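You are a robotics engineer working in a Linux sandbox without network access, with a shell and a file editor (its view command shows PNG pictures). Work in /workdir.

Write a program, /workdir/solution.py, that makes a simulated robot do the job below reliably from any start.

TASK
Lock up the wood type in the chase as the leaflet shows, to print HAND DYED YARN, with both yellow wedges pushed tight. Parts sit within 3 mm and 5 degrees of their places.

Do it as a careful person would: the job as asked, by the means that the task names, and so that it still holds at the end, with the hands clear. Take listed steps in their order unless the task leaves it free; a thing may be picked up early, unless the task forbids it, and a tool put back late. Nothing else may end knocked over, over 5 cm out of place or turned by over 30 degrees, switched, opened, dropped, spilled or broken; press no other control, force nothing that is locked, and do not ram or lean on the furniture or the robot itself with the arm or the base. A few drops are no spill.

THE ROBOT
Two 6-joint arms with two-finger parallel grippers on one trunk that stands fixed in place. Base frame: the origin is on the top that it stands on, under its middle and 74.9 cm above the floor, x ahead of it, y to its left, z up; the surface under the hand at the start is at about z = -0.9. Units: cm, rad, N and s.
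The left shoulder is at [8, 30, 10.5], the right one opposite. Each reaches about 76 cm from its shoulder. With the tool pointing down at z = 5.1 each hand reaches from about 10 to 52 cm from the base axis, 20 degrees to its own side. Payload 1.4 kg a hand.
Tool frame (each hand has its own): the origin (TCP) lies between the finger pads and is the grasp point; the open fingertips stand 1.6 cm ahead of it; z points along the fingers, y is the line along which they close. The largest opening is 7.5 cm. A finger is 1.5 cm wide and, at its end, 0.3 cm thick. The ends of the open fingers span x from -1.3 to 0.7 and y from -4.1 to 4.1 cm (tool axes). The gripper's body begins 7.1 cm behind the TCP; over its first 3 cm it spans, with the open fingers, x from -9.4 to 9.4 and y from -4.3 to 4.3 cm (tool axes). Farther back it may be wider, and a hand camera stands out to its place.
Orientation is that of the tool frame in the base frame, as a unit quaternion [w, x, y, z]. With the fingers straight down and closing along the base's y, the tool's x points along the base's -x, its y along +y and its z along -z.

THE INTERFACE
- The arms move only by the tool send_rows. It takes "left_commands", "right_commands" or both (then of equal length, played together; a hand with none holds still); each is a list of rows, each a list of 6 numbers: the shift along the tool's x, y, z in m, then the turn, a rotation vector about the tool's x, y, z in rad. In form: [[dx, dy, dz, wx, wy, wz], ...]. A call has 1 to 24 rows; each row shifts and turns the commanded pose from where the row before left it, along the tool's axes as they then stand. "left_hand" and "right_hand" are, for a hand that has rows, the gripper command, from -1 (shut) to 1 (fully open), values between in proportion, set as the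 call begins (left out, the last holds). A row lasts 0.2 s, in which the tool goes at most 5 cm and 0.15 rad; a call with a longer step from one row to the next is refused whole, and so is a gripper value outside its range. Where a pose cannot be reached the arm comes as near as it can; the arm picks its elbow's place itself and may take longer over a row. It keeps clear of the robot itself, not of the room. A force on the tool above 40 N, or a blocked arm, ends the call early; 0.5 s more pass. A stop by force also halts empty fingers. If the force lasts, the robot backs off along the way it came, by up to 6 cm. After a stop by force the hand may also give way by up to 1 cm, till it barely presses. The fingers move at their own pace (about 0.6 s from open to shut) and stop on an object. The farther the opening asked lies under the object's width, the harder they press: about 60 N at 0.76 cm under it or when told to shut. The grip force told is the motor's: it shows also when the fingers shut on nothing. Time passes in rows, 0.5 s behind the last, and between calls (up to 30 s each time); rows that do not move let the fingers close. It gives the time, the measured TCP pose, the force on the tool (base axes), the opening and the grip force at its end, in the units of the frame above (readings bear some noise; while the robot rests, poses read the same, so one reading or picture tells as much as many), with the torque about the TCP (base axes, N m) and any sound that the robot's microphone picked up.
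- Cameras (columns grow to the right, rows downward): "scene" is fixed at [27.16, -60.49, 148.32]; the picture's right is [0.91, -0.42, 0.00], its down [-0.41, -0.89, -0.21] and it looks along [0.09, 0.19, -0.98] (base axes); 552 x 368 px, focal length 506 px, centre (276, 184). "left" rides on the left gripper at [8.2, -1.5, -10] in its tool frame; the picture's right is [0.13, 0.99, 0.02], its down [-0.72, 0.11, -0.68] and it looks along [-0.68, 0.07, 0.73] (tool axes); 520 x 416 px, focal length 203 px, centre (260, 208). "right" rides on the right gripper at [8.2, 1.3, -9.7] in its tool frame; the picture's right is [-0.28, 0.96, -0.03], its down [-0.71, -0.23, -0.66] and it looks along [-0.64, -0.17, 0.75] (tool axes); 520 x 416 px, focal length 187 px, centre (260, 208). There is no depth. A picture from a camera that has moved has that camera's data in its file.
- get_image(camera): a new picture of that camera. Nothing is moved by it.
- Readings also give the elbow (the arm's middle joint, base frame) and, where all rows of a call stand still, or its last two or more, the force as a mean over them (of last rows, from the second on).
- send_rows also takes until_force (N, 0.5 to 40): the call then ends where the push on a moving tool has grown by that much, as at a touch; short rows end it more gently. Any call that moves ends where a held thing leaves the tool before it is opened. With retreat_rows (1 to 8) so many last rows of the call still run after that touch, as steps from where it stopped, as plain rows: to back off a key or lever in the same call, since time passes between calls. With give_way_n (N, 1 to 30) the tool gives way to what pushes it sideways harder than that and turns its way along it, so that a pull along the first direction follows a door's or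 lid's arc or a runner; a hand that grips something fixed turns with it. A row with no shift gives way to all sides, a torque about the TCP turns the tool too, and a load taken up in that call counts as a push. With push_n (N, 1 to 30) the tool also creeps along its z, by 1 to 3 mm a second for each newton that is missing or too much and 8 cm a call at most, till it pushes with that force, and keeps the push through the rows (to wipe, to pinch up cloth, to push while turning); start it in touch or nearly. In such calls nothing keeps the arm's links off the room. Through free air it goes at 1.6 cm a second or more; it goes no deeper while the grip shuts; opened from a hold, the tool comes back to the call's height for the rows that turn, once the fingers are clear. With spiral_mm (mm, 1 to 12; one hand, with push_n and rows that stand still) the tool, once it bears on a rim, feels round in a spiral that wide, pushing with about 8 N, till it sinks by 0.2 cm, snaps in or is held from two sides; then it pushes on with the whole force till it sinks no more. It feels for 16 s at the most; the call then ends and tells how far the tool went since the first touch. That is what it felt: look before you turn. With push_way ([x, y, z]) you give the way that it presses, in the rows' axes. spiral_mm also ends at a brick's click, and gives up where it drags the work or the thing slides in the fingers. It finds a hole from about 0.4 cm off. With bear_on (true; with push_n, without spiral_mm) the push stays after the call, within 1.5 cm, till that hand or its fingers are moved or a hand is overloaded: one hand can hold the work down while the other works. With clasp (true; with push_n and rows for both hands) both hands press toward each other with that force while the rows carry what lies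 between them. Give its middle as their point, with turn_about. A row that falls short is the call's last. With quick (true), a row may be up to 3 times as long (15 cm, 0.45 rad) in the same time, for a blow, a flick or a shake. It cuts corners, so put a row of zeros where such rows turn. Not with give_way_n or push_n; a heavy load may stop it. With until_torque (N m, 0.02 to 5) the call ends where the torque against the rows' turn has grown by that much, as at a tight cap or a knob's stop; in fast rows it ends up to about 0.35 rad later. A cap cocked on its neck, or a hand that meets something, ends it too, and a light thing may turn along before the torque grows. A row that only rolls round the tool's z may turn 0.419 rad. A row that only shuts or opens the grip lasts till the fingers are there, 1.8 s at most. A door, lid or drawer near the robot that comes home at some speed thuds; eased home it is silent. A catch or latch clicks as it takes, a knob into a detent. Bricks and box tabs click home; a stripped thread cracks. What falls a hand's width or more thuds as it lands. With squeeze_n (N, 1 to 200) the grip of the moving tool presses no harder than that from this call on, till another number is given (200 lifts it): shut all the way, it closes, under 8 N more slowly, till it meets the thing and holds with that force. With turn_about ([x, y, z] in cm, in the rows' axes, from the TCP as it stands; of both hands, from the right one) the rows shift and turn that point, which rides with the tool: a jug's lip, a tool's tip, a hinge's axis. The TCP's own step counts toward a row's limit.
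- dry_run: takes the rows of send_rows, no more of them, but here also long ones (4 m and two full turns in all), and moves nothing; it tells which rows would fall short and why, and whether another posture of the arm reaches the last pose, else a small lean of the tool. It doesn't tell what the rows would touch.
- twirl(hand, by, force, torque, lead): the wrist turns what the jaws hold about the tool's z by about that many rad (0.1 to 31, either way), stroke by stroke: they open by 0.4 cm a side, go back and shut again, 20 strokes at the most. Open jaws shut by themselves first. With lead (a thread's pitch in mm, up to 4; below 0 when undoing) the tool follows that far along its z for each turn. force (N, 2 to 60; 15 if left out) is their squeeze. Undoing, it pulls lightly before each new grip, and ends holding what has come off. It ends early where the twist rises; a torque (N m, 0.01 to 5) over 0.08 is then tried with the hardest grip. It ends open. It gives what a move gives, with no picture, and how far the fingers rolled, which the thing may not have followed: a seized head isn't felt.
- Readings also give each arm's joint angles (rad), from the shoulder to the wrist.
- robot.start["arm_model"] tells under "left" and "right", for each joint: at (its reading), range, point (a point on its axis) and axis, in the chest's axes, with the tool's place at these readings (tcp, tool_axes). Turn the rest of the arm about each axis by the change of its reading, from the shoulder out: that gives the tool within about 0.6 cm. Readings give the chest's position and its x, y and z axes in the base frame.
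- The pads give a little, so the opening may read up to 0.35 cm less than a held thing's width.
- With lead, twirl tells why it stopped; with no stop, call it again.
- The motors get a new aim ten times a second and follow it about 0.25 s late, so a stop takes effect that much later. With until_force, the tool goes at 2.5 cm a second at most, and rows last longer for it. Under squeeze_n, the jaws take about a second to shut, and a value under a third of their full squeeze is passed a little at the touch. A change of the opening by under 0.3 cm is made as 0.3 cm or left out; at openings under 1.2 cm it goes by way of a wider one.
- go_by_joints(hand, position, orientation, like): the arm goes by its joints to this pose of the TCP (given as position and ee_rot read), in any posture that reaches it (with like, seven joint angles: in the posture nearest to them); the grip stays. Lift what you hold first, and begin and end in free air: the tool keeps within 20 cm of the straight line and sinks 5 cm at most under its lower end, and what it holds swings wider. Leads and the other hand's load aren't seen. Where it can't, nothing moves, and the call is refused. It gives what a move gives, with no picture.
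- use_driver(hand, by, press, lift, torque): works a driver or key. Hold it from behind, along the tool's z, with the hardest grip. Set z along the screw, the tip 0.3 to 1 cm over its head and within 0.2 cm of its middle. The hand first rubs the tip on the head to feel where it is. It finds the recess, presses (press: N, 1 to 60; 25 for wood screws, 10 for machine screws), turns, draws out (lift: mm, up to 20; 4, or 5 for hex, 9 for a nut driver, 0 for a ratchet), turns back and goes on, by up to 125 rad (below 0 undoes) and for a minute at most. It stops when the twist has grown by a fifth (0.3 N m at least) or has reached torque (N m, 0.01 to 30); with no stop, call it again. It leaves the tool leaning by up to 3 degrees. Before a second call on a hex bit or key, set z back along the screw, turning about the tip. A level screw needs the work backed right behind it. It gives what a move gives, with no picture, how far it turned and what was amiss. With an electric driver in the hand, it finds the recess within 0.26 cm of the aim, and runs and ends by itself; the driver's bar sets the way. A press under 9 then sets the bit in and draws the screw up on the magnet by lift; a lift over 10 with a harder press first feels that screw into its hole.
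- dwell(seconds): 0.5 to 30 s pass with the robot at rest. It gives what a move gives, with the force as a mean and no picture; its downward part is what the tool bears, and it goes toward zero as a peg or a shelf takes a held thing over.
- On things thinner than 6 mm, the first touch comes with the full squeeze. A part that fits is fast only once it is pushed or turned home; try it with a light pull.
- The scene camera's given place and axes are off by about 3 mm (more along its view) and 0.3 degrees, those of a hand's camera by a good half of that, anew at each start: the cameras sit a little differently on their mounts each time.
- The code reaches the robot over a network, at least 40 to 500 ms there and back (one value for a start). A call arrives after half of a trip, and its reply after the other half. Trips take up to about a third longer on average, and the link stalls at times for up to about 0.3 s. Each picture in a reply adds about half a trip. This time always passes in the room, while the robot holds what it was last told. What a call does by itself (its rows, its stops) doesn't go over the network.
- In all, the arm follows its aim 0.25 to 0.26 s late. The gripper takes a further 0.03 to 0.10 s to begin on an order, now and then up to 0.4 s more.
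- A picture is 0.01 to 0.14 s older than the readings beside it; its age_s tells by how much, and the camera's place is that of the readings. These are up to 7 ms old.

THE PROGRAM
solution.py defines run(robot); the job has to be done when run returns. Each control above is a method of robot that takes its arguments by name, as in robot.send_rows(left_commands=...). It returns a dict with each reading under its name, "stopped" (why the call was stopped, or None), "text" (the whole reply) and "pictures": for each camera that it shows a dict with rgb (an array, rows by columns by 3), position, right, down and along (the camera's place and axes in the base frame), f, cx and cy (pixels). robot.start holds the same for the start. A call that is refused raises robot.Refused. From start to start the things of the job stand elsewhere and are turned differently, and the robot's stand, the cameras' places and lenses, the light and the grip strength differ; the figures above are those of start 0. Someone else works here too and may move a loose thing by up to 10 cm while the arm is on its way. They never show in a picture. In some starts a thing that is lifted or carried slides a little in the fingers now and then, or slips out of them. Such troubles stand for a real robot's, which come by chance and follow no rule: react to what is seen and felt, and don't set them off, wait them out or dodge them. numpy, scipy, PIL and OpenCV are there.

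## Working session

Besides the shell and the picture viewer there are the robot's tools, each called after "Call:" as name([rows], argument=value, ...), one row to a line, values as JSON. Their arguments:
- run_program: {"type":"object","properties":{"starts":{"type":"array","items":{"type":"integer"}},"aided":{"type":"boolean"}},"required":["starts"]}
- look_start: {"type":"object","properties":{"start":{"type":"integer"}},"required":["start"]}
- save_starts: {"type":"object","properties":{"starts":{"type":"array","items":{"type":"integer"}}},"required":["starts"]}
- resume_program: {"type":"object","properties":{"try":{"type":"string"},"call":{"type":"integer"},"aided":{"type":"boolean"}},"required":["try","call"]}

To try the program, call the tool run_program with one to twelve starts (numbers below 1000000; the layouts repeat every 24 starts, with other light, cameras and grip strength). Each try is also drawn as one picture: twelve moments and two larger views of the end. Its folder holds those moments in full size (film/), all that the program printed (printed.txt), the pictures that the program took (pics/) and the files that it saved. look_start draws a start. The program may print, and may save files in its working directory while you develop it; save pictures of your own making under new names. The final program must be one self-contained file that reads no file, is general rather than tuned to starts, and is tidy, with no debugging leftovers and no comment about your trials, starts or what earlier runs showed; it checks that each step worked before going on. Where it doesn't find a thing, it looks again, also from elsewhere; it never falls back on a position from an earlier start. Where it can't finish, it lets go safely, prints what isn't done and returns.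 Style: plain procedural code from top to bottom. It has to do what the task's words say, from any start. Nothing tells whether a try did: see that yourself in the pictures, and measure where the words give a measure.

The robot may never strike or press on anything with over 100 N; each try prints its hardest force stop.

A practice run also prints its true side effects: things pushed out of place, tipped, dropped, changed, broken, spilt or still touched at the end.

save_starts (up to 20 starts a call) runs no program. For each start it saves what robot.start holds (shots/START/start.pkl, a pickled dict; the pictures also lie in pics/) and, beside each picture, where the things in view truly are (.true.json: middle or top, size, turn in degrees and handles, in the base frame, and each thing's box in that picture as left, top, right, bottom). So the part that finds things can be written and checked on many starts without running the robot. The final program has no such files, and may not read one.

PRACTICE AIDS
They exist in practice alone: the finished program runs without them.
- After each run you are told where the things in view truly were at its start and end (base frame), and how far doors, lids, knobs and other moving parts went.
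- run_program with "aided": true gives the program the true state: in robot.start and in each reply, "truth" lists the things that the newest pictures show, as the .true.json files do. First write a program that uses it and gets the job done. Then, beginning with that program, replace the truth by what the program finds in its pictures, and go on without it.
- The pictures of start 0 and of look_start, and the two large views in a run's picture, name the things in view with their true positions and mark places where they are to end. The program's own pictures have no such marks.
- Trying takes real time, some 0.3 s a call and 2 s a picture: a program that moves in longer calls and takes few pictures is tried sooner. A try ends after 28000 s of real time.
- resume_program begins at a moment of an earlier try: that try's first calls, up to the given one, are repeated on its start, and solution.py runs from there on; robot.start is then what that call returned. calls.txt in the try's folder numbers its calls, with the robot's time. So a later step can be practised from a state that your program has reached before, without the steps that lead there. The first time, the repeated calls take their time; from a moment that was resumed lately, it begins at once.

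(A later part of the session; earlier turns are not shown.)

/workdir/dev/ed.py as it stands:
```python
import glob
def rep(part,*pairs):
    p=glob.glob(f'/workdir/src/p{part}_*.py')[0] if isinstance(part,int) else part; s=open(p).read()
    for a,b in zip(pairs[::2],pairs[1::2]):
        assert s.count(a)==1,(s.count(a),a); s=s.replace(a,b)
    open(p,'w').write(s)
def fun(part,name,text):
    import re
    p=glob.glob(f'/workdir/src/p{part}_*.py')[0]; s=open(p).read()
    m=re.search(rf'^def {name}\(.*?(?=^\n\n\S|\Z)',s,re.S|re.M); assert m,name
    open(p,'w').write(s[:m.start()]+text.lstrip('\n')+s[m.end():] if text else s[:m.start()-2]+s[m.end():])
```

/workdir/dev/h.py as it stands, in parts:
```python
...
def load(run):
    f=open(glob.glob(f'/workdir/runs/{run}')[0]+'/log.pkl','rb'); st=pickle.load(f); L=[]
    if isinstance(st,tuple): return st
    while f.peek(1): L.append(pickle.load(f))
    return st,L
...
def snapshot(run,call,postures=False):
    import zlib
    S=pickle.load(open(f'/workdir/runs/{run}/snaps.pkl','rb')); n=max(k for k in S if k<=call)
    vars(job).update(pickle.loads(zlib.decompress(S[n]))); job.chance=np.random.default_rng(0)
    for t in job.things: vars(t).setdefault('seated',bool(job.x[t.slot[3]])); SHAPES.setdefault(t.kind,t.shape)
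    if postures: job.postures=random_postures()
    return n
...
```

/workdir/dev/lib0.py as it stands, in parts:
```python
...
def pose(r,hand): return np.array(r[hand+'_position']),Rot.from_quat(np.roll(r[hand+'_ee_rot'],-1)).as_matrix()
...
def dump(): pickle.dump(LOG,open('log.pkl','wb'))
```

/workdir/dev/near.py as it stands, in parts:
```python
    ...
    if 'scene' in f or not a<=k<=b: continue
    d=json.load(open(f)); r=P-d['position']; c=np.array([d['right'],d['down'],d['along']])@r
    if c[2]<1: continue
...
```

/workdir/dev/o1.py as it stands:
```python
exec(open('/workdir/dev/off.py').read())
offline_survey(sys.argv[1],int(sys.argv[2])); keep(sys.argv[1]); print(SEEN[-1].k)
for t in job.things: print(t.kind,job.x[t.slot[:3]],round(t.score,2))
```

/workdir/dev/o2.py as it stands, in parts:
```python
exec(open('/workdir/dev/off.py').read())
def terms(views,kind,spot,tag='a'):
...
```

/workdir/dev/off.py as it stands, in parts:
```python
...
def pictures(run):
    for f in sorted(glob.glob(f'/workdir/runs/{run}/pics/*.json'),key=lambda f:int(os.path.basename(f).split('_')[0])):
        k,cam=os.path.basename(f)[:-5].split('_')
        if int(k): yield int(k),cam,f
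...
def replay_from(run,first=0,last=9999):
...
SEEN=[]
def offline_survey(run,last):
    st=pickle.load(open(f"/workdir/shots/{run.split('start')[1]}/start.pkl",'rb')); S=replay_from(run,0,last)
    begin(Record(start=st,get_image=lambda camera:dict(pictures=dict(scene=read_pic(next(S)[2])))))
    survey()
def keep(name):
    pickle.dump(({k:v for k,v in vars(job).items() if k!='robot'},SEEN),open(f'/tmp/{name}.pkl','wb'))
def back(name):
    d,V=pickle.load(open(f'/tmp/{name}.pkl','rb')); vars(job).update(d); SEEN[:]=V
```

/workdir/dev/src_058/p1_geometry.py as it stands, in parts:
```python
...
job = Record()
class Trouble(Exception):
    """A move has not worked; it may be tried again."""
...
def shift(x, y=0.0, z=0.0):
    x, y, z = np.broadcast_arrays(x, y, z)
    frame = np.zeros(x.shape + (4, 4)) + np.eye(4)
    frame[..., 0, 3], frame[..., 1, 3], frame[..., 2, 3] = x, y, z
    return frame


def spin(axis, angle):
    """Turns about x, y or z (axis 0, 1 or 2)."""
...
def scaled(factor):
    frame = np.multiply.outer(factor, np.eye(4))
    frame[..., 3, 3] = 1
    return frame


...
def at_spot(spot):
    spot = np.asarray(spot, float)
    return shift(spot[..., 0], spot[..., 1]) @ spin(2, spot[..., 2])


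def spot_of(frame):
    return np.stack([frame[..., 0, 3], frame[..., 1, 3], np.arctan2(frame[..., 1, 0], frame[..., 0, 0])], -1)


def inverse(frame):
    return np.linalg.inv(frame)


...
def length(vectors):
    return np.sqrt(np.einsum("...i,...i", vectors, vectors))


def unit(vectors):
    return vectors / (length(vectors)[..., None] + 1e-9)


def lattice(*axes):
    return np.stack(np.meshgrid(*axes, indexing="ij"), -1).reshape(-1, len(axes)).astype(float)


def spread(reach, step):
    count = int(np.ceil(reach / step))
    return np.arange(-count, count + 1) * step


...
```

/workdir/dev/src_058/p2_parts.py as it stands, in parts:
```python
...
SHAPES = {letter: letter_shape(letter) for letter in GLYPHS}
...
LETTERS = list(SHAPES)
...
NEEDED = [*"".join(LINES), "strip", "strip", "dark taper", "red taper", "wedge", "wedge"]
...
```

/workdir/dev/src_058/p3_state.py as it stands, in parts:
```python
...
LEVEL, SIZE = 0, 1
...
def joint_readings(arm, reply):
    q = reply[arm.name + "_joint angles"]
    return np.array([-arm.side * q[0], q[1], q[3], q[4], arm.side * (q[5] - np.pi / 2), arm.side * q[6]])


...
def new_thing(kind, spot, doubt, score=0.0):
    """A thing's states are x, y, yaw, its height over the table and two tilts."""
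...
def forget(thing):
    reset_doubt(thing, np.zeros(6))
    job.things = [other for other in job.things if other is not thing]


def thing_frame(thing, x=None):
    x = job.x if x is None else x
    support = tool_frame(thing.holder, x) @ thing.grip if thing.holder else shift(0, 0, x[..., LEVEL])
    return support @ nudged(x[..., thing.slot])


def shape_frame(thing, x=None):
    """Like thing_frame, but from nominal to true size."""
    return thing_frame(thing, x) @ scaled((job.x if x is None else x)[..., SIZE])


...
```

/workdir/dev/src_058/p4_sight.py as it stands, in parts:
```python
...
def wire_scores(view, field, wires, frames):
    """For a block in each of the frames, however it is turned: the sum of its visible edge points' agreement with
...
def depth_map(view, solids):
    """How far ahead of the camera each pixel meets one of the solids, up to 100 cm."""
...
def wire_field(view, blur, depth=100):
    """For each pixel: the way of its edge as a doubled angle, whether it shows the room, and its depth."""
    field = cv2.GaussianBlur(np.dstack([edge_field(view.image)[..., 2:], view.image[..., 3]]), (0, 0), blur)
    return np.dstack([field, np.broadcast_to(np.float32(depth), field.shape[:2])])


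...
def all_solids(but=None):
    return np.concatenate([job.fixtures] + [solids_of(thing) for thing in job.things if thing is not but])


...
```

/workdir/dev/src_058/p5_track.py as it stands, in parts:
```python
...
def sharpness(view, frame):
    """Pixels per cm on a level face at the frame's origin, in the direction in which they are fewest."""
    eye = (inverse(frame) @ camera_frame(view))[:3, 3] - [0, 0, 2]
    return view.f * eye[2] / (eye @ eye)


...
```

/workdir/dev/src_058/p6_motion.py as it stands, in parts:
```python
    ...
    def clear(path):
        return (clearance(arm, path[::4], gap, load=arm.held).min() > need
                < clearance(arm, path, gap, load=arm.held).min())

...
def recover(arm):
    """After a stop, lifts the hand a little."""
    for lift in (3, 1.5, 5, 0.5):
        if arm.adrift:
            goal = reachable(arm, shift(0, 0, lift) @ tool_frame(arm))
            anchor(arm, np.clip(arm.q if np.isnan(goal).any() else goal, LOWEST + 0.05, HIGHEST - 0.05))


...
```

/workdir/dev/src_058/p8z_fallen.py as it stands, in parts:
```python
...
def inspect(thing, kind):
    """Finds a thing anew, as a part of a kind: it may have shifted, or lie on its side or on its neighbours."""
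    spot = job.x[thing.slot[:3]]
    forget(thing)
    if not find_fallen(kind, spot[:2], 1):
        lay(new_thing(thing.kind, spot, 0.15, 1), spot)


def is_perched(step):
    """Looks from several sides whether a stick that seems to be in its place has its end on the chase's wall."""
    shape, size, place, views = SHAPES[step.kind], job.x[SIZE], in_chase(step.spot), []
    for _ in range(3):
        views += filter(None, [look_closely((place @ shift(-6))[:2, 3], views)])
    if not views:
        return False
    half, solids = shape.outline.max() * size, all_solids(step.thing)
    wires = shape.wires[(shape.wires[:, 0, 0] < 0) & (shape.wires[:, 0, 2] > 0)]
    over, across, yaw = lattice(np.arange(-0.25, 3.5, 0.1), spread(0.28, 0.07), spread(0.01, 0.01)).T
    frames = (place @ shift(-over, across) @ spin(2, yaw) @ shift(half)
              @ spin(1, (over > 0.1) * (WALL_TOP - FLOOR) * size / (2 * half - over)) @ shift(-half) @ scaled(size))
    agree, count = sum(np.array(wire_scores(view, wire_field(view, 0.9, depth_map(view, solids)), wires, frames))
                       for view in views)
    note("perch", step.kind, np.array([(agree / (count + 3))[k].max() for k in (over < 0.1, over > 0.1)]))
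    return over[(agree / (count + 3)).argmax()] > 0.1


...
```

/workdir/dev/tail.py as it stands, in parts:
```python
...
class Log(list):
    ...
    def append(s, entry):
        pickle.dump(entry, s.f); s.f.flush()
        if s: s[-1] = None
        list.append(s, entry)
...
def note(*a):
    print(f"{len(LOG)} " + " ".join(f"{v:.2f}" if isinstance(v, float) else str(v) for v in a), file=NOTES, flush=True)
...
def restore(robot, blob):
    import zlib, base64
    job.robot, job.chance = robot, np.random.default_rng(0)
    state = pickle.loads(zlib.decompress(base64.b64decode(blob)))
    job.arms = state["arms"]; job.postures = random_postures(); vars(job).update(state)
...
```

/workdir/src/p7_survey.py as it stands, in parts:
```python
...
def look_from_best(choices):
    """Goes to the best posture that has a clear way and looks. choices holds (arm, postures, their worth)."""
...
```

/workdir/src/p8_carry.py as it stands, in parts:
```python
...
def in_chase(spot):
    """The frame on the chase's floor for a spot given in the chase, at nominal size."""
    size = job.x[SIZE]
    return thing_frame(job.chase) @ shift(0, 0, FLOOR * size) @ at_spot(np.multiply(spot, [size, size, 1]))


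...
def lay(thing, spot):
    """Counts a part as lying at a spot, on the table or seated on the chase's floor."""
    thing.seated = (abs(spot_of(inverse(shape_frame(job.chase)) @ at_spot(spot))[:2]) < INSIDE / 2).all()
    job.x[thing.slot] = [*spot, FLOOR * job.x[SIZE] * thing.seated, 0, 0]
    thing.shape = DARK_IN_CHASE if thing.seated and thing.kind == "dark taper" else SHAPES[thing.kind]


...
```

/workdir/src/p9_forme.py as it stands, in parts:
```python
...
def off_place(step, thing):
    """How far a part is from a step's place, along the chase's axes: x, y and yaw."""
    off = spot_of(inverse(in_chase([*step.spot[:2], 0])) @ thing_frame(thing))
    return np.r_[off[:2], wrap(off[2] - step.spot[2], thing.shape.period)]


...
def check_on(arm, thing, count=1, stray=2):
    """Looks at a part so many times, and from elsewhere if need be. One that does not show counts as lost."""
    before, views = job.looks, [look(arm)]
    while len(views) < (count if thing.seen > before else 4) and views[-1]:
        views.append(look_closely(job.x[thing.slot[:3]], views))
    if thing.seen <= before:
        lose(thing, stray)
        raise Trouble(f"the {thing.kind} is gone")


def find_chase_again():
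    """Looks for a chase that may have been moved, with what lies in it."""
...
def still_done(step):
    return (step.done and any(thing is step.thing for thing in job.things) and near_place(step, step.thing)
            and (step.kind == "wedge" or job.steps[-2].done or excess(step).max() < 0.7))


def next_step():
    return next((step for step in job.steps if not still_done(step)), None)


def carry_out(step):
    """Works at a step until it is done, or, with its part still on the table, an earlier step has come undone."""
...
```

```bash
cd /workdir && cat > /tmp/t6.py <<'EOF'
exec(open('/workdir/dev/off.py').read())
run='064_start116'; P=np.array([32.8,-22.9,2.0]); T=[]
for k,cam,f in pictures(run):
    if cam=='scene' or k<560: continue
    d=json.load(open(f)); r=P-d['position']; R=np.array([d['right'],d['down'],d['along']]); c=R@r
    if c[2]<1: continue
    u=c[:2]/c[2]*d['f']+[260,208]; g=d['f']*-r[2]/(r@r)
    if 10<u[0]<510 and 10<u[1]<405 and g>4.5:
        z=unit(r); x=unit(np.cross(z,[0,0,1.])); y=np.cross(z,x)
        Q=lattice(spread(5.5,1/14),spread(5.5,1/14)); n=int(len(Q)**.5); pts=r+Q[:,1:]*x+Q[:,:1]*y; c=pts@R.T; uv=np.float32(c[:,:2]/c[:,2:]*d['f']+[260,208]).reshape(n,n,2)
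        im=cv2.remap(cv2.imread(f[:-4]+'png'),uv,None,cv2.INTER_CUBIC); im=(255*(im/255.)**.65).astype(np.uint8); cv2.putText(im,f'{k} {g:.0f}',(3,12),0,.45,(0,255,255)); T.append(im)
print(len(T)); T=T[:48]; T+=[T[0]*0]*(-len(T)%8); cv2.imwrite('v/a.png',np.vstack([np.hstack(T[i:i+8]) for i in range(0,len(T),8)]))
EOF
python /tmp/t6.py
```

```text
55
```

View /workdir/v/a.png

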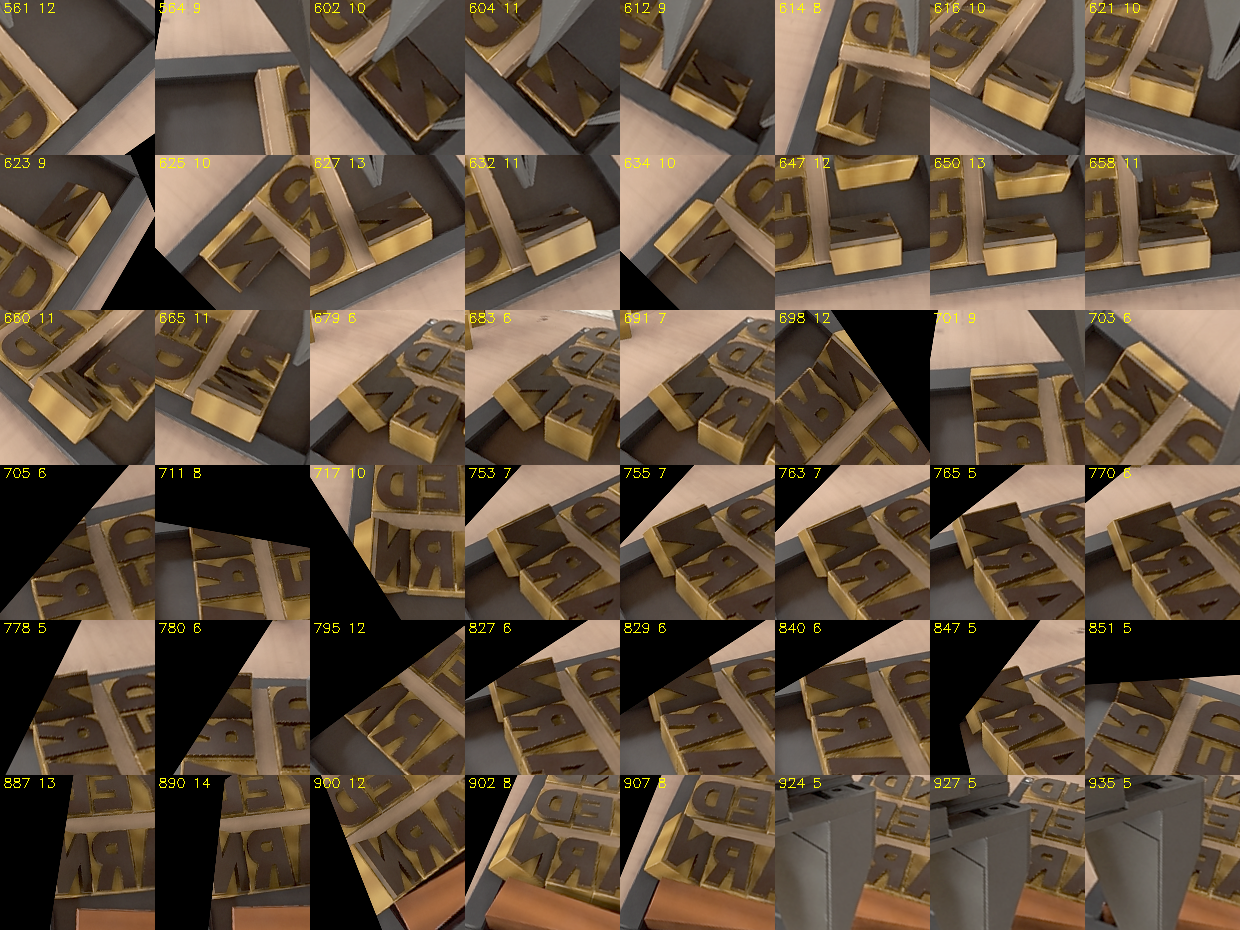

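```bash
cd /workdir && (nohup python dev/o1.py 064_start116 130 > /tmp/o116.txt 2>&1 &) ; ls shots | tr '\n' ' '; echo; sed -n '/^def wire_field/,$p' src/p4_sight.py; sed -n '/^def block_shape/,/^GLOW/p' src/p2_parts.py; cat dev/m_step.py; cat dev/build.py
```

```text
0 1 10 100 101 108 11 110 12 1200 1201 1202 1203 1204 1205 1206 1207 1208 1209 1210 1211 1212 1213 1214 1215 1216 1217 1218 1219 1221 1222 1226 1233 1235 1236 1238 1250 1257 1259 1260 1262 1286 13 1310 1334 1358 1382 14 1406 1430 1454 15 16 17 18 19 2 20 21 22 23 24 25 26 27 28 29 3 30 31 32 33 34 35 36 37 38 39 4 40 41 42 43 44 45 46 47 48 49 5 50 51 52 53 54 55 56 57 58 59 6 7 8 84 85 86 9 
def wire_field(view, blur, depth=100):
    """For each pixel: the way of its edge as a doubled angle, whether it shows the room, and its depth."""
    field = cv2.GaussianBlur(np.dstack([edge_field(view.image)[..., 2:], view.image[..., 3]]), (0, 0), blur)
    return np.dstack([field, np.broadcast_to(np.float32(depth), field.shape[:2])])


def spots_around(shape, spot, distance, angle):
    return spot + lattice(spread(distance, 0.33), spread(distance, 0.33),
                          spread(angle, 0.45 / length(shape.outline).max()))


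def all_solids(but=None):
    return np.concatenate([job.fixtures] + [solids_of(thing) for thing in job.things if thing is not but])


def first_hits(solids, starts, ends):
    """After what share of their length straight lines meet one of the solids; 1 where they meet none."""
    start = solids[..., :3] @ starts.T + solids[..., 3:] + 0.05
    rate = solids[..., :3] @ (ends - starts).T + 1e-9
    enter = np.where(rate < 0, -start / rate, 0.004).max(1)
    leave = np.where(rate > 0, -start / rate, 1).min(1)
    return np.where(enter < leave, enter, 1).min(0)
def block_shape(outline, top, period=2 * np.pi, dark=0.0):
    outline = np.array(outline, float)
    step = 1.0 if outline.max() > 4 else 0.4
    edges = np.vstack([edge_points(outline, step, 0, top, dark, 0.1),
                       edge_points(outline, (2 + 3 * min(dark, 0)) * step, top, np.nan, min(dark, 0), 0.15)])
    solid, face = prism(outline, 0, top), lattice(spread(8, step / 2), spread(3, step / 2), [top / 2])
    face = face[distance_to(solid, face) < -0.2] * [1, 1, 1.94]
    wires = wire_frame(outline, top)
    return Record(outline=outline, top=top, period=period, edges=edges,
                  solids=[solid], face=face, wires=wires, all_wires=wires)


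def letter_shape(letter, size=1.0):
    shape = block_shape(size * rectangle(LETTER_WIDTH[letter], LETTER_LENGTH), size * LETTER_TOP,
                        np.pi if letter in "HNOS" else 2 * np.pi)
    lines = [np.float32(line).reshape(-1, 2) * size / 100 for line in GLYPHS[letter]]
    shape.edges = np.vstack([edge_points(line, 0.35, size * 2.15, shape.top, 0.2, 0.05, hole=i > 0)
                             for i, line in enumerate(lines)])
    shape.block = block_shape(shape.outline, size * 2.1)
    x, y, across_x, across_y = shape.edges[::2, :4].T
    glyph = np.stack([np.c_[x, y, 0 * x + shape.top], np.c_[-across_y, across_x, 0 * x],
                      *[np.outer(x * 0 + 1, [0, 0, 1])] * 2], 1)
    shape.wires, shape.all_wires = shape.block.wires, np.vstack([shape.block.wires, glyph])
    shape.ink = np.tanh(np.min([[side * cv2.pointPolygonTest(line, point[:2], True) / 0.15 for point in shape.face]
                                for side, line in zip((1, -1), lines)], 0))
    return shape


def chase_shape():
    shape = block_shape(rectangle(*OUTSIDE), WALL_TOP)
    shape.edges = np.vstack([edge_points(shape.outline, 0.7, np.nan, WALL_TOP, 0.7, 0.1),
                             edge_points(shape.outline, 0.9, 0.4, np.nan, 0.7, 0.25),
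                             edge_points(rectangle(6.8, 1.26) + [0, 10.17], 0.4, 1.78, 1.78, 0.7, 0.15, hole=True)])
    wall, middle = (OUTSIDE - INSIDE) / 2, (OUTSIDE + INSIDE) / 4
    shape.solids = [prism(shape.outline, 0, FLOOR)]
    for side in (1, -1):
        shape.solids += [prism(rectangle(wall[0], OUTSIDE[1]) + [side * middle[0], 0], 0, WALL_TOP),
                         prism(rectangle(OUTSIDE[0], wall[1]) + [0, side * middle[1]], 0, WALL_TOP)]
    return shape


# The spare letters, O and S, may be of other sizes than the rest.
SHAPES = {letter: letter_shape(letter) for letter in GLYPHS}
SHAPES.update({f"{letter} of size {size}": letter_shape(letter, size)
               for letter in "OS" for size in (0.92, 1.07, 1.14)})
LETTERS = list(SHAPES)
SHAPES["chase"] = chase_shape()
SHAPES["strip"] = block_shape(rectangle(13.41, STRIP_WIDTH), STICK_TOP, np.pi, -0.3)
STRIP_ON_SIDE = "strip fallen on face 1"
SHAPES[STRIP_ON_SIDE] = block_shape(rectangle(STICK_TOP, 13.41), STRIP_WIDTH, np.pi, -0.3)
SHAPES["dark taper"] = block_shape([[-7.475, -1.553], [7.475, -1.553], [7.475, -0.94], [-7.475, 1.553]],
                                   STICK_TOP, dark=0.2)
SHAPES["red taper"] = block_shape([[-6.68, -1.475], [6.68, 0.752], [6.68, 1.475], [-6.68, 1.475]], STICK_TOP)
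SHAPES["wedge"] = block_shape([[-2.15, -1.04], [2.15, -0.68], [2.15, 0.68], [-2.15, 1.04]], 2.08, dark=-0.15)
SHAPES["block on its face"] = block_shape(rectangle(3.3, LETTER_LENGTH), LETTER_TOP, np.pi)
SHAPES["block on its side"] = block_shape(rectangle(2.0, LETTER_LENGTH), 3.3, np.pi)
SHAPES["block on its end"] = block_shape(rectangle(3.3, 1.9), LETTER_LENGTH, np.pi)

# On the chase's dark floor only the top of the dark taper shows.
DARK_IN_CHASE = block_shape(SHAPES["dark taper"].outline, STICK_TOP)
DARK_IN_CHASE.edges = edge_points(DARK_IN_CHASE.outline, 0.7, STICK_TOP, STICK_TOP, 0, 0.1)

# Mixtures of the logarithmic colours in which a part stands out from the chase's floor.
GLOW = {"wedge": [0, 1, -0.6], "strip": [1, 0, -0.6], "red taper": [1, 0, -0.6]}

def lock_up():
    for t in job.things:
        if t.kind not in SHAPES: SHAPES[t.kind] = t.shape
    carry_out(next_step())
LIMIT = 170
"""build.py [dev|final] [extra dev file]"""
import sys,glob,re
src=''.join(open(f).read() for f in sorted(glob.glob('/workdir/src/p*.py')))
if sys.argv[1]=='final':
    src=''.join(l for l in src.splitlines(True) if not l.lstrip().startswith('note(') and not l.rstrip().endswith('# dev'))
elif sys.argv[1]=='resume':
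    import pickle,base64
    S=pickle.load(open(f'/workdir/runs/{sys.argv[2]}/snaps.pkl','rb')); n=max(k for k in S if k<=int(sys.argv[3])); print('call',n)
    src+=open('/workdir/dev/tail.py').read()+f"BLOB = {base64.b64encode(S[n])!r}\ndef main(robot):\n    restore(robot, BLOB)\n    lock_up()\n"+''.join(open(f).read() for f in sys.argv[4:])
else:
    src+=open('/workdir/dev/tail.py').read()+''.join(open(f).read() for f in sys.argv[2:])
compile(src,'solution.py','exec'); open('/workdir/solution.py','w').write(src); print(len(src.splitlines()),'lines')
```

Call:
save_starts(starts=[111,112,113,114,115,116,117,118,119,120,101,102,104,105,106,107,109,110])

```text
shots/111: start.pkl, pics/000_scene.true.json, pics/000_right.true.json, pics/000_left.true.json
shots/112: start.pkl, pics/000_scene.true.json, pics/000_right.true.json, pics/000_left.true.json
shots/113: start.pkl, pics/000_scene.true.json, pics/000_right.true.json, pics/000_left.true.json
shots/114: start.pkl, pics/000_scene.true.json, pics/000_right.true.json, pics/000_left.true.json
shots/115: start.pkl, pics/000_scene.true.json, pics/000_right.true.json, pics/000_left.true.json
shots/116: start.pkl, pics/000_scene.true.json, pics/000_right.true.json, pics/000_left.true.json
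shots/117: start.pkl, pics/000_scene.true.json, pics/000_right.true.json, pics/000_left.true.json
shots/118: start.pkl, pics/000_scene.true.json, pics/000_right.true.json, pics/000_left.true.json
shots/119: start.pkl, pics/000_scene.true.json, pics/000_right.true.json, pics/000_left.true.json
shots/120: start.pkl, pics/000_scene.true.json, pics/000_right.true.json, pics/000_left.true.json
shots/101: start.pkl, pics/000_scene.true.json, pics/000_right.true.json, pics/000_left.true.json
shots/102: start.pkl, pics/000_scene.true.json, pics/000_right.true.json, pics/000_left.true.json
shots/104: start.pkl, pics/000_scene.true.json, pics/000_right.true.json, pics/000_left.true.json
shots/105: start.pkl, pics/000_scene.true.json, pics/000_right.true.json, pics/000_left.true.json
shots/106: start.pkl, pics/000_scene.true.json, pics/000_right.true.json, pics/000_left.true.json
shots/107: start.pkl, pics/000_scene.true.json, pics/000_right.true.json, pics/000_left.true.json
shots/109: start.pkl, pics/000_scene.true.json, pics/000_right.true.json, pics/000_left.true.json
shots/110: start.pkl, pics/000_scene.true.json, pics/000_right.true.json, pics/000_left.true.json
```

```bash
cd /workdir && cat > dev/lean_set.py <<'EOF'
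# collects, from a final-build run, the first views of each letter in its place
exec(open('/workdir/dev/off.py').read())
run=sys.argv[1]; t0=time.time()
calls=[l.split()[-1] for l in open(f'/workdir/runs/{run}/calls.txt') if l.strip()]
ks=[k for k,c,f in pictures(run)]
last=next(a for a,b in zip(ks[24:],ks[25:]) if b-a>4)
offline_survey(run,last); keep(run)
replay_from(run,SEEN[-1].k+1,9999); SEEN.clear()
cases=[]; i=0; S=job.steps[:14]; watch=[]
loose=[t for t in job.things if t.kind in NEEDED]
while True:
    if i<14:
        sp=spot_of(in_chase(S[i].spot)); t=new_thing(S[i].kind,sp,.4,.7); lay(t,sp)
    v=look_from_best(None)
    if v is None: break
    SEEN.clear()
    for o in loose:
        if o.misses>1 and any(o is q for q in job.things): forget(o)
    if i<14:
        if t.seen==job.looks and t.score>.42: S[i].thing=t; watch.append([i,0]); i+=1
        else: forget(t)
    for w in watch:
        o=S[w[0]].thing
        if w[1]<(9 if (run[-3:],w[0])==('116',10) else 3) and sharpness(v,shape_frame(o))>5:
            w[1]+=1; cases.append(dict(step=w[0],k=v.k,cam=v.arm.name,frame=v.frame,seen=o.seen==job.looks,score=o.score,pose=thing_frame(o),solids=all_solids(o),x=job.x[:2].copy(),kind=o.kind,view=Record(image=np.float16(v.image),f=v.f,centre=v.centre,frame=v.frame)))
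    if i==14 and watch[-1][1]>=3: break
pickle.dump(cases,open(f'/tmp/lean_{run}.pkl','wb')); print(run,last,i,len(cases),[c['k'] for c in cases if c['step']==10],round(time.time()-t0))
EOF
grep -n -A16 "^def wire_scores" src/*.py | cut -d- -f3-; grep -n -A12 "^def depth_map" src/*.py | cut -d- -f3-
(timeout 560 python dev/lean_set.py 064_start116 | tail -1 & timeout 560 python dev/lean_set.py 064_start111 | tail -1; wait)
```

```text
src/p4_sight.py:117:def wire_scores(view, field, wires, frames):
    """For a block in each of the frames, however it is turned: the sum of its visible edge points' agreement with
    a wire field, and their number."""
    to_camera = (inverse(camera_frame(view)) @ frames).astype(np.float32)
    points, ways, first, second = np.moveaxis(wires.astype(np.float32)
                                              @ np.swapaxes(to_camera[:, None, :3, :3], -1, -2), 2, 0)
    points = points + to_camera[:, None, :3, 3]
    facing = [np.einsum("ijk,ijk->ij", points, normals) < 0 for normals in (first, second)]
    flat = points[..., :2] / np.maximum(points[..., 2:], 0.01)
    du, dv = np.moveaxis(unit(ways[..., :2] - flat * ways[..., 2:]), -1, 0)
    values = sample(field, view.centre + view.f * flat)
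    weights = (((facing[0] | facing[1]) - 0.4 * (facing[0] & facing[1]))
               * values[..., 2] * (points[..., 2] < values[..., 3] + 0.4))
    agree = values[..., 0] * (dv * dv - du * du) - values[..., 1] * 2 * du * dv
    return (weights * np.maximum(agree, -0.2)).sum(1), weights.sum(1)


src/p4_sight.py:134:def depth_map(view, solids):
    """How far ahead of the camera each pixel meets one of the solids, up to 100 cm."""
    rows, columns = view.image.shape[:2]
    camera, uv = camera_frame(view), lattice(np.arange(0.5, rows, 2), np.arange(0.5, columns, 2))[:, ::-1]
    ends = apply(camera, 100 * np.c_[(uv - view.centre) / view.f, np.ones(len(uv))]).reshape(len(uv) // (columns // 2),
                                                                                             -1, 3)
    return cv2.resize(np.float32([100 * first_hits(solids, camera[None, :3, 3], row) for row in ends]), (columns, rows))


def wire_field(view, blur, depth=100):
    """For each pixel: the way of its edge as a doubled angle, whether it shows the room, and its depth."""
    field = cv2.GaussianBlur(np.dstack([edge_field(view.image)[..., 2:], view.image[..., 3]]), (0, 0), blur)
    return np.dstack([field, np.broadcast_to(np.float32(depth), field.shape[:2])])
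064_start116 84 14 48 [384, 517, 544, 546, 554, 556, 561, 564, 602] 177
064_start111 96 14 42 [565, 567, 573] 282
```

```bash
cd /workdir && python - <<'EOF'
exec(open('dev/ed.py').read())
rep('dev/lean_set.py',
'offline_survey(run,last); keep(run)\n',
'''if os.path.exists(f'/tmp/{run}.pkl'): back(run)
else: offline_survey(run,last); keep(run)
prev=SEEN[-1]; since=9
''',
'''    SEEN.clear()
    for o''','''    SEEN.clear(); since=0 if v.k-prev.k>=7 and length((v.frame-prev.frame)[:3,3])<5 else since+1; prev=v
    for o''',
't.seen==job.looks and t.score>.42: S[i].thing=t; watch.append([i,0]); i+=1',
"since<3 and t.seen==job.looks and t.score>.36 and length(job.x[t.slot[:2]]-sp[:2])<2: S[i].thing=t; watch.append([i,0]); i+=1; since=9; K.append(v.k)",
'cases=[];','cases=[]; K=[];',
'len(cases),','len(cases),K,')
EOF
cat > /tmp/all.sh <<'EOF'
cd /workdir
for s in "$@"; do timeout 500 python dev/lean_set.py $s 2>&1 | tail -1; done
EOF
nohup bash /tmp/all.sh 064_start111 060_start108 064_start112 064_start115 064_start119 > /tmp/la.txt 2>&1 &
timeout 560 python dev/lean_set.py 064_start116 | tail -1
```

```text
064_start116 84 14 48 [116, 155, 189, 224, 258, 287, 315, 347, 376, 554, 614, 658, 691, 763] [614, 616, 621, 623, 625, 627, 632, 634, 647] 23
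```

```bash
cd /workdir && cat > dev/lean_test.py <<'EOF'
exec(open('/workdir/dev/h.py').read())
camera_frame=lambda v,*a:v.frame
def margin(kind,pose,views,solids):
    shape,size=SHAPES[kind],job.x[SIZE]
    sides,tilts=np.vstack([[0,0],lattice(range(4),[0.3,0.45,0.6])]).T
    turns=spin(2,sides*np.pi/2)
    rests=shift(0,0,shape.top*np.cos(tilts)+shape.outline.max(0)[sides.astype(int)%2]*np.sin(tilts))@turns@spin(1,tilts)@inverse(turns)@shift(0,0,-shape.top)
    fields=[wire_field(v,.9,depth_map(v,solids)) for v in views]; out=[]
    for rest in rests:
        frames=pose@at_spot(lattice(spread(.96,.12),spread(.96,.12),spread(.06,.06)))@scaled(size)@rest
        agree,count=sum(np.array(wire_scores(v,f,shape.all_wires,frames)) for v,f in zip(views,fields))
        out.append((agree/(count+10)).max())
    out=np.array(out); return out[0],out[1:].max(),sides[1+out[1:].argmax()],tilts[1+out[1:].argmax()]
for run in sys.argv[1:]:
    C=pickle.load(open(f'/tmp/lean_{run}.pkl','rb')); R=[]; t0=time.time()
    for c in C:
        job.x=c['x']; c['view'].image=np.float32(c['view'].image); m=margin(c['kind'],c['pose'],[c['view']],c['solids'])
        if c['seen']: R.append(m[1]-m[0])
        if m[1]-m[0]>-.03: print(run,c['step'],c['kind'],c['k'],c['seen'],round(c['score'],2),np.array(m))
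    print(run,len(R),np.percentile(R,[10,50,90]),(time.time()-t0)/len(C))
EOF
python dev/lean_test.py 064_start116 064_start111 060_start108; cat /tmp/la.txt
```

```text
064_start116 0 D 116 True 0.59 [0.38 0.36 2.   0.3 ]
064_start116 1 N 155 True 0.53 [0.38 0.36 3.   0.3 ]
064_start116 1 N 164 False 0.41 [0.32 0.36 3.   0.3 ]
064_start116 2 A 196 False 0.58 [0.36 0.35 3.   0.3 ]
064_start116 4 strip 260 True 0.77 [0.37 0.35 3.   0.6 ]
064_start116 4 strip 266 False 0.77 [0.21 0.27 0.   0.3 ]
064_start116 5 D 294 True 0.56 [0.35 0.32 2.   0.3 ]
064_start116 6 E 325 False 0.55 [0.25 0.24 0.   0.45]
064_start116 9 strip 556 True 0.73 [0.36 0.34 3.   0.3 ]
064_start116 9 strip 561 False 0.73 [0.2  0.23 2.   0.45]
064_start116 10 N 614 True 0.49 [0.32 0.41 0.   0.45]
064_start116 10 N 616 False 0.49 [0.21 0.4  0.   0.45]
064_start116 10 N 621 False 0.49 [0.24 0.4  0.   0.45]
064_start116 10 N 623 False 0.49 [0.18 0.42 0.   0.45]
064_start116 10 N 625 True 0.55 [0.38 0.46 0.   0.45]
064_start116 10 N 627 False 0.55 [0.2  0.37 0.   0.45]
064_start116 10 N 632 False 0.55 [0.16 0.31 0.   0.6 ]
064_start116 10 N 634 False 0.55 [0.3  0.44 0.   0.6 ]
064_start116 10 N 647 False 0.55 [0.16 0.34 0.   0.6 ]
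064_start116 11 R 665 False 0.43 [0.16 0.25 3.   0.3 ]
064_start116 35 [-0.13 -0.09 -0.02] 0.18350904186566672
064_start111 1 N 226 False 0.41 [0.19 0.23 3.   0.3 ]
064_start111 4 strip 353 False 0.83 [0.2  0.23 3.   0.3 ]
064_start111 6 E 411 False 0.47 [0.15 0.24 3.   0.3 ]
064_start111 9 strip 513 True 0.78 [0.32 0.31 1.   0.6 ]
064_start111 9 strip 518 False 0.78 [0.21 0.3  0.   0.3 ]
064_start111 10 N 573 False 0.54 [0.24 0.24 2.   0.3 ]
064_start111 11 R 602 False 0.49 [0.25 0.3  3.   0.3 ]
064_start111 13 Y 696 False 0.66 [0.2  0.22 3.   0.3 ]
064_start111 35 [-0.13 -0.1  -0.06] 0.17851608140128
060_start108 0 D 222 False 0.45 [0.3  0.39 3.   0.3 ]
060_start108 1 N 261 False 0.44 [0.27 0.34 3.   0.3 ]
060_start108 2 A 289 False 0.45 [0.27 0.31 3.   0.3 ]
060_start108 4 strip 349 False 0.76 [0.4  0.39 3.   0.45]
060_start108 4 strip 360 False 0.76 [0.42 0.39 2.   0.3 ]
060_start108 21 [-0.1  -0.09 -0.05] 0.17921876024316857
064_start111 96 14 42 [183, 217, 254, 311, 343, 374, 402, 441, 479, 510, 565, 594, 659, 688] [565, 567, 573] 25
060_start108 102 9 27 [214, 252, 282, 313, 342, 372, 400, 431, 489] [] 16
```

```bash
cd /workdir && cat > /tmp/e4.py <<'EOF'
exec(open('dev/ed.py').read())
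rep('src/p8z_fallen.py',
'''def is_perched(step):
''',
'''def leans(thing, views):
    """Whether the views show a letter better with one edge on the chase's wall or a neighbour than lying flat."""
    shape, solids = thing.shape, all_solids(thing)
    fields = [wire_field(view, 0.9, depth_map(view, solids)) for view in views]
    spots = at_spot(lattice(spread(0.96, 0.12), spread(0.96, 0.12), spread(0.06, 0.06)))
    scores = []
    for side, tilt in [(0, 0), *lattice(range(4), [0.3, 0.45, 0.6])]:
        top = shape.top * np.cos(tilt) + shape.outline[:, int(side) % 2].max() * np.sin(tilt)
        frames = (thing_frame(thing) @ spots @ scaled(job.x[SIZE]) @ shift(0, 0, top) @ spin(2, side * np.pi / 2)
                  @ spin(1, tilt) @ spin(2, -side * np.pi / 2) @ shift(0, 0, -shape.top))
        agree, count = sum(np.array(wire_scores(view, field, shape.all_wires, frames))
                           for view, field in zip(views, fields))
        scores.append((agree / (count + 10)).max())
    note("leans", thing.kind, scores[0], max(scores[1:]))
    return max(scores) > scores[0] + 0.02


def is_perched(step):
''')
rep('src/p9_forme.py',
'''        raise Trouble(f"the {thing.kind} is gone")
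''',
'''        raise Trouble(f"the {thing.kind} is gone")
    if thing.seated and thing.kind in LETTERS and leans(thing, list(filter(None, views))):
        inspect(thing, thing.kind)
''')
EOF
python /tmp/e4.py; cat dev/tail.py; grep -n -A14 "^def new_arm" src/p3_state.py; grep -n -A8 "^def forget\|^def new_thing\|^def camera_frame" src/*.py | cut -d- -f3-; cat /tmp/la.txt
```

```text
# ======== development only
import pickle, time, traceback
np.set_printoptions(precision=2, suppress=True, linewidth=200, legacy="1.25")
import faulthandler, resource
class Log(list):
    f = open("log.pkl", "wb")
    def append(s, entry):
        pickle.dump(entry, s.f); s.f.flush()
        if s: s[-1] = None
        list.append(s, entry)
LOG, NOTES, LIMIT = Log(), open("notes.txt", "w"), 2000
faulthandler.enable(NOTES)
def note(*a):
    print(f"{len(LOG)} " + " ".join(f"{v:.2f}" if isinstance(v, float) else str(v) for v in a), file=NOTES, flush=True)
class Logged:
    def __init__(s, robot): s.robot, s.start, s.Refused = robot, robot.start, robot.Refused
    def __getattr__(s, name):
        def call(**kw):
            if len(LOG) > LIMIT: raise KeyboardInterrupt("cut off")
            try: r = getattr(s.robot, name)(**kw)
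            except s.Refused as e:
                LOG.append(dict(name=name, kw=kw, refused=str(e))); note("REFUSED", name, e); raise
            if name == "get_image": TRUTH[:] = TRUTH[-4:] + [r.get("truth", [])]
            c = dict(r); c["pictures"] = {k: {**p, "rgb": cv2.imencode(".png", p["rgb"])[1]} for k, p in r.get("pictures", {}).items()}
            LOG.append(dict(name=name, kw=kw, r=c, x=job.x.copy(), things=[(t.kind, t.slot, thing_frame(t), bool(t.holder)) for t in job.things]))
            if r.get("stopped") or "out of reach" in r["text"]: note("STOP", r["stopped"], r["text"][-420:].replace("\n", " "))
            return r
        return call
SNAPS = {}
def snap():
    import zlib
    keep = [(a.lens, a.window) for a in job.arms]
    for a in job.arms: a.lens = Record(f=a.lens.f, centre=a.lens.centre)
    SNAPS.setdefault(len(LOG), zlib.compress(pickle.dumps({k: v for k, v in vars(job).items() if k not in ("robot", "postures")}), 1))
    for a, k in zip(job.arms, keep): a.lens, a.window = k
def keep_case(kind, views, middle, stray, but=None):
    snap(); pickle.dump(dict(call=len(LOG), kind=kind, middle=middle, stray=stray, but=but and but.slot[0], truth=[l for l in TRUTH[-4:]],
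        views=[dict(arm=v.arm.name, f=v.f, rgb=v.rgb, centre=v.centre, frame=v.frame, gap=v.gap, q=v.q) for v in views]), CASES); CASES.flush()
CASES, TRUTH = open("cases.pkl", "wb"), []
plain_advance = advance
def advance(step):
    snap()
    return plain_advance(step)
def restore(robot, blob):
    import zlib, base64
    job.robot, job.chance = robot, np.random.default_rng(0)
    state = pickle.loads(zlib.decompress(base64.b64decode(blob)))
    job.arms = state["arms"]; job.postures = random_postures(); vars(job).update(state)
plain_run = globals().get("run")
def run(robot):
    t0, c0 = time.time(), time.process_time()
    pickle.dump(dict(robot.start), Log.f)
    try: (globals().get("main") or plain_run)(Logged(robot))
    except BaseException as e: print("CRASH", repr(e)[:200]); note(traceback.format_exc())
    finally:
        print("calls", len(LOG), "real %.0f cpu %.0f mem %d" % (time.time() - t0, time.process_time() - c0, resource.getrusage(0).ru_maxrss // 1024))
        pickle.dump(SNAPS, open("snaps.pkl", "wb"))
62:def new_arm(name, side, start):
63-    arm = Record(name=name, side=side, base=shift(6, 30 * side, 10.48), held=None, bias=np.zeros(6),
64-                 unsent=np.zeros(6), adrift=False, at_work=False)
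65-    arm.q = arm.aim = arm.parked = joint_readings(arm, start)
66-    arm.gap = start[name + "_finger_gap"]
67-    arm.mount = inverse(links(arm, arm.q)[3]) @ given_frame(start["pictures"][name])
68-    arm.offset = new_errors(np.radians([0.5, 0.6, 0.6, 2.5, 2, 2]))
69-    arm.sag = new_errors(np.radians([0.1, 0.4, 0.6, 0.5, 0.4, 0.1]))
70-    arm.wobble = new_errors(WOBBLE)
71-    arm.stand = new_errors([0.7, 0.7, 0, 0.4, 0.01, 0.01])
72-    arm.bracket = new_errors([0.22, 0.22, 0.005, 0.25, 0.005, 0.005])
73-    return arm
74-
75-
76-def joint_errors(arm, q, x):
src/p3_state.py:102:def new_thing(kind, spot, doubt, score=0.0):
    """A thing's states are x, y, yaw, its height over the table and two tilts."""
    thing = Record(kind=kind, shape=SHAPES[kind], holder=None, grip=None, score=score, trust=score, misses=0,
                   seen=-1, empty_grips=0, poor_holds=0, seated=False, certain=False)
    thing.slot = new_states([*spot, 0, 0, 0], [doubt, doubt, 0.15, 0, 0, 0])
    job.things.append(thing)
    return thing



src/p3_state.py:120:def forget(thing):
    reset_doubt(thing, np.zeros(6))
    job.things = [other for other in job.things if other is not thing]


def thing_frame(thing, x=None):
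    x = job.x if x is None else x
    support = tool_frame(thing.holder, x) @ thing.grip if thing.holder else shift(0, 0, x[..., LEVEL])
    return support @ nudged(x[..., thing.slot])

src/p4_sight.py:10:def camera_frame(view, x=None):
    """Where a view was taken from: fixed once the filter has learnt from it."""
    x = job.x if x is None else x
    if view.frame is not None:
        return view.frame
    return tool_frame(view.arm, x) @ view.arm.mount @ nudged(x[..., view.arm.bracket])


def pixels(view, to_camera, points):
064_start111 96 14 42 [183, 217, 254, 311, 343, 374, 402, 441, 479, 510, 565, 594, 659, 688] [565, 567, 573] 25
060_start108 102 9 27 [214, 252, 282, 313, 342, 372, 400, 431, 489] [] 16
```

```bash
cd /workdir && cat > /tmp/t7.py <<'EOF'
exec(open('/workdir/dev/off.py').read())
import zlib
run='064_start116'; back(run); replay_from(run,SEEN[-1].k+1,611)
K=[116, 155, 189, 224, 258, 287, 315, 347, 376, 554]; S=job.steps; loose=[t for t in job.things if t.kind in NEEDED]; i=0
while v:=look_from_best(None):
    SEEN.clear()
    for o in loose:
        if o.misses>1 and any(o is q for q in job.things): forget(o)
    if i<10 and v.k>=K[i]+7:
        sp=spot_of(in_chase(S[i].spot)); t=new_thing(S[i].kind,sp,.05,.7); lay(t,sp); S[i].thing,S[i].done=t,True; i+=1
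for t in job.things:
    if not t.seated and t.kind in ('D','H','E','N','strip'): forget(t)
for s in S[:10]: print(s.kind,off_place(s,s.thing))
sp=spot_of(in_chase(S[10].spot+[-.15,-1.3,0])); t=new_thing('N',sp,.5,.7); lay(t,sp); S[10].thing=t; S[10].fetches=1
print([(t.kind,job.x[t.slot[:2]].round()) for t in job.things if not t.seated])
for a in job.arms: a.lens=Record(f=a.lens.f,centre=a.lens.centre)
pickle.dump({611:zlib.compress(pickle.dumps({k:v for k,v in vars(job).items() if k not in('robot','postures')}),1)},open(f'/workdir/runs/{run}/snaps.pkl','wb'))
EOF
python /tmp/t7.py; cat > /tmp/m116.py <<'EOF'

def main(robot):
    restore(robot, BLOB)
    for a in job.arms:
        a.q = a.aim = joint_readings(a, robot.start); a.gap = robot.start[a.name + "_finger_gap"]; a.adrift = True
    job.arms[1].at_work = True
    for a in job.arms: recover(a)
    try: check_on(job.arms[1], job.steps[10].thing)
    except Trouble as t: note("TROUBLE", t)
    for _ in range(4):
        if not still_done(job.steps[11]): carry_out(next_step())
LIMIT = 260
EOF
grep -n -A22 "^def recover" src/p6_motion.py; python dev/build.py resume 064_start116 611 /tmp/m116.py; sed -n 608,614p runs/064_start116/calls.txt; cat /tmp/la.txt
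```

```text
D [ 0.02 -0.01  0.01]
N [-0.02  0.   -0.01]
A [0.02 0.05 0.  ]
H [-0.01  0.05 -0.  ]
strip [-0.02  0.03 -0.  ]
D [ 0.02  0.03 -0.  ]
E [ 0.01  0.04 -0.01]
Y [ 0.05  0.01 -0.  ]
D [0.06 0.03 0.  ]
strip [ 0.01 -0.    0.  ]
[('chase', array([ 40., -26.])), ('Y', array([ 62., -28.])), ('Y', array([ 44., -60.])), ('A', array([38., 11.])), ('R', array([13., -8.])), ('dark taper', array([ 54., -48.])), ('wedge', array([ 18., -13.])), ('wedge', array([ 18., -32.])), ('block on its end', array([30., -1.])), ('block on its end', array([28., -8.]))]
285:def recover(arm):
286-    """After a stop, lifts the hand a little."""
287-    for lift in (3, 1.5, 5, 0.5):
288-        if arm.adrift:
289-            goal = reachable(arm, shift(0, 0, lift) @ tool_frame(arm))
290-            anchor(arm, np.clip(arm.q if np.isnan(goal).any() else goal, LOWEST + 0.05, HIGHEST - 0.05))
291-
292-
293-def reachable(arm, tools):
294-    """Joint readings for tool frames; a tool that is out of reach is leant outward about its tip."""
295-    q = joints_for(arm, tools)
296-    tip = shift(*np.moveaxis(apply(tools, np.array([[0, 0, 1.0]]))[..., 0, :], -1, 0))
297-    tip = tip @ spin(2, np.arctan2(tip[..., 1, 3] - arm.base[1, 3], tip[..., 0, 3] - arm.base[0, 3]))
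298-    for lean in np.arange(0.02, 0.4, 0.03):
299-        short = slack(q) < 0.02
300-        if not short.any():
301-            break
302-        q = np.where(short[..., None], joints_for(arm, tip @ spin(1, -lean) @ inverse(tip) @ tools), q)
303-    return q
304-
305-
306-def glide(arm, tools, pace=0.7, within=None, force=(0, 0, 0)):
307-    """Moves the tool straight through the given frames: either, in free air, until it is within so many cm of
call 611
2855 lines
608 1449.3 s get_image
609 1451.4 s send_rows
610 1454.1 s send_rows
611 1457.7 s send_rows
612 1461.1 s send_rows
613 1461.2 s get_image
614 1466.2 s send_rows
064_start111 96 14 42 [183, 217, 254, 311, 343, 374, 402, 441, 479, 510, 565, 594, 659, 688] [565, 567, 573] 25
060_start108 102 9 27 [214, 252, 282, 313, 342, 372, 400, 431, 489] [] 16
```

```bash
cd /workdir && python - <<'EOF'
import glob,os
run='064_start116'
C=[int(l.split()[0]) for l in open(f'runs/{run}/calls.txt') if 'get_image' in l]
P=sorted(int(os.path.basename(f).split('_')[0]) for f in glob.glob(f'runs/{run}/pics/*.json')); P=[p for p in P if p]
print(len(C),len(P),[(p,c) for p,c in zip(P,C) if 595<p<640])
EOF
cat /tmp/la.txt; ps aux | grep lean_set | head -3
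```

```text
264 264 [(602, 551), (604, 553), (612, 561), (614, 563), (616, 565), (621, 570), (623, 572), (625, 574), (627, 576), (632, 581), (634, 583), (637, 585)]
064_start111 96 14 42 [183, 217, 254, 311, 343, 374, 402, 441, 479, 510, 565, 594, 659, 688] [565, 567, 573] 25
060_start108 102 9 27 [214, 252, 282, 313, 342, 372, 400, 431, 489] [] 16
agent     8298  0.0  0.0   7696  3248 ?        S    08:00   0:00 timeout 500 python dev/lean_set.py 064_start112
agent     8364  0.0  0.0   4320  2624 ?        S    08:01   0:00 grep lean_set
```

Call:
resume_program(try="064_start116", call=560)

```text
start 116: the program ran to its end; ended at 1506 s after 77 calls; force stops 0; side effects: none; picture: runs/066_start116/film.png
truly, at the start (base frame, cm): iron chase middle [40.6, -26.3, 0.5], turned -50.0 degrees; letter d block middle [41.9, -4.0, 0.8], turned -101.0 degrees; letter n block middle [51.7, -14.2, 0.8], turned 74.0 degrees; letter a block middle [27.8, -38.5, 0.8], turned 54.0 degrees; letter h block middle [58.3, -21.6, 0.8], turned -56.0 degrees; furniture strip middle [79.2, -39.2, 0.5], turned -41.0 degrees; letter d block middle [35.0, -10.1, 0.8], turned -21.0 degrees; letter e block middle [21.7, -2.2, 0.8], turned -144.0 degrees; letter y block middle [62.2, -28.6, 0.8], turned 89.0 degrees; letter d block middle [26.2, -45.1, 0.8], turned 160.0 degrees; furniture strip middle [50.5, -42.9, 0.5], turned 36.0 degrees; letter n block middle [72.5, -48.2, 0.8], turned -132.0 degrees; letter r block middle [13.4, -8.2, 0.8], turned 112.0 degrees; letter a block middle [39.0, 11.0, 0.8], turned -123.0 degrees; letter y block middle [44.0, -60.6, 0.8], turned -5.0 degrees; dark taper stick middle [54.1, -48.2, 0.5], turned -158.0 degrees
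truly, at the end (base frame, cm): iron chase middle [40.6, -26.3, 0.5], turned -50.0 degrees; letter d block middle [44.3, -27.8, 1.4], turned -50.0 degrees; letter n block middle [44.1, -18.6, 1.4], turned -50.0 degrees; letter a block middle [46.4, -21.4, 1.4], turned -50.0 degrees; letter h block middle [48.7, -24.2, 1.4], turned -50.0 degrees; furniture strip middle [38.6, -25.5, 1.1], turned -50.0 degrees; letter d block middle [41.9, -15.9, 1.4], turned -50.0 degrees; letter e block middle [39.6, -22.2, 1.4], turned -50.0 degrees; letter y block middle [62.2, -28.3, 0.8], turned 84.0 degrees; letter d block middle [37.5, -19.6, 1.4], turned -50.0 degrees; furniture strip middle [43.1, -21.8, 1.1], turned -50.0 degrees; letter n block middle [33.0, -23.2, 1.4], turned -50.0 degrees; letter r block middle [35.1, -25.7, 1.4], turned -50.0 degrees; letter a block middle [39.0, 11.0, 0.8], turned -123.0 degrees; letter y block middle [41.9, -24.9, 1.4], turned -50.0 degrees; dark taper stick middle [54.1, -48.2, 0.5], turned -158.0 degrees
calls 77 real 178 cpu 14 mem 200
```

```bash
cd /workdir && cp dev/solution_061.py.txt solution.py; cut -c1-170 runs/066_start116/notes.txt | grep -v descend | head -50; cat /tmp/la.txt
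```

```text
3 leans N 0.31 0.41
11 score N 0.78
11 ink [0.64 0.   0.   0.64]
11 located N [ 31.47 -23.5    2.3    1.39   0.01  -0.46] False 0.78
11 off N loose
11 fetch N [ 31.47 -23.5    2.3 ] right 1.64 at [0.09 0.   2.35] z [-0.1 -0.  -1. ] y [ 1.  -0.  -0.1]
18 grip N 3.37 3.40
19 deliver [inf 0.3]
21 slid -0.01 0.47 0.47
23 slid -0.01 0.45 0.45
31 leans N 0.43 0.32
31 off N [ 1.42 -0.03 -0.63] 
31 push plan right 0.00 1.42
36 pushed 0 1.42
38 leans N 0.34 0.30
38 off N [-0.    0.03 -1.11] 
38 off R loose
38 fetch R [13.   -8.25  1.97] right 0.84 at [-0.    0.    2.15] z [ 0.  0. -1.] y [0. 1. 0.]
46 grip R 4.40 4.35
47 deliver [1.12]
50 slid -0.29 0.54 0.49
52 slid -0.29 0.53 0.48
62 leans R 0.40 0.33
62 off R [ 0.05 -1.22 -1.24] 
62 push plan right 0.17 1.22
68 pushed 1 1.22
70 leans R 0.37 0.33
70 off R [ 0.13 -0.   -1.24] 
70 push plan right 0.00 0.13
75 pushed 0 0.13
77 leans R 0.35 0.35
77 off R [-0.    0.06  1.09] 
064_start111 96 14 42 [183, 217, 254, 311, 343, 374, 402, 441, 479, 510, 565, 594, 659, 688] [565, 567, 573] 25
060_start108 102 9 27 [214, 252, 282, 313, 342, 372, 400, 431, 489] [] 16
064_start112 82 0 0 [] [] 259
064_start115 92 14 42 [120, 151, 214, 246, 276, 304, 371, 401, 438, 470, 498, 527, 558, 589] [498, 500, 505] 176
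064_start119 94 14 42 [119, 151, 184, 215, 247, 260, 289, 348, 386, 420, 429, 490, 519, 548] [429, 441, 443] 168
```

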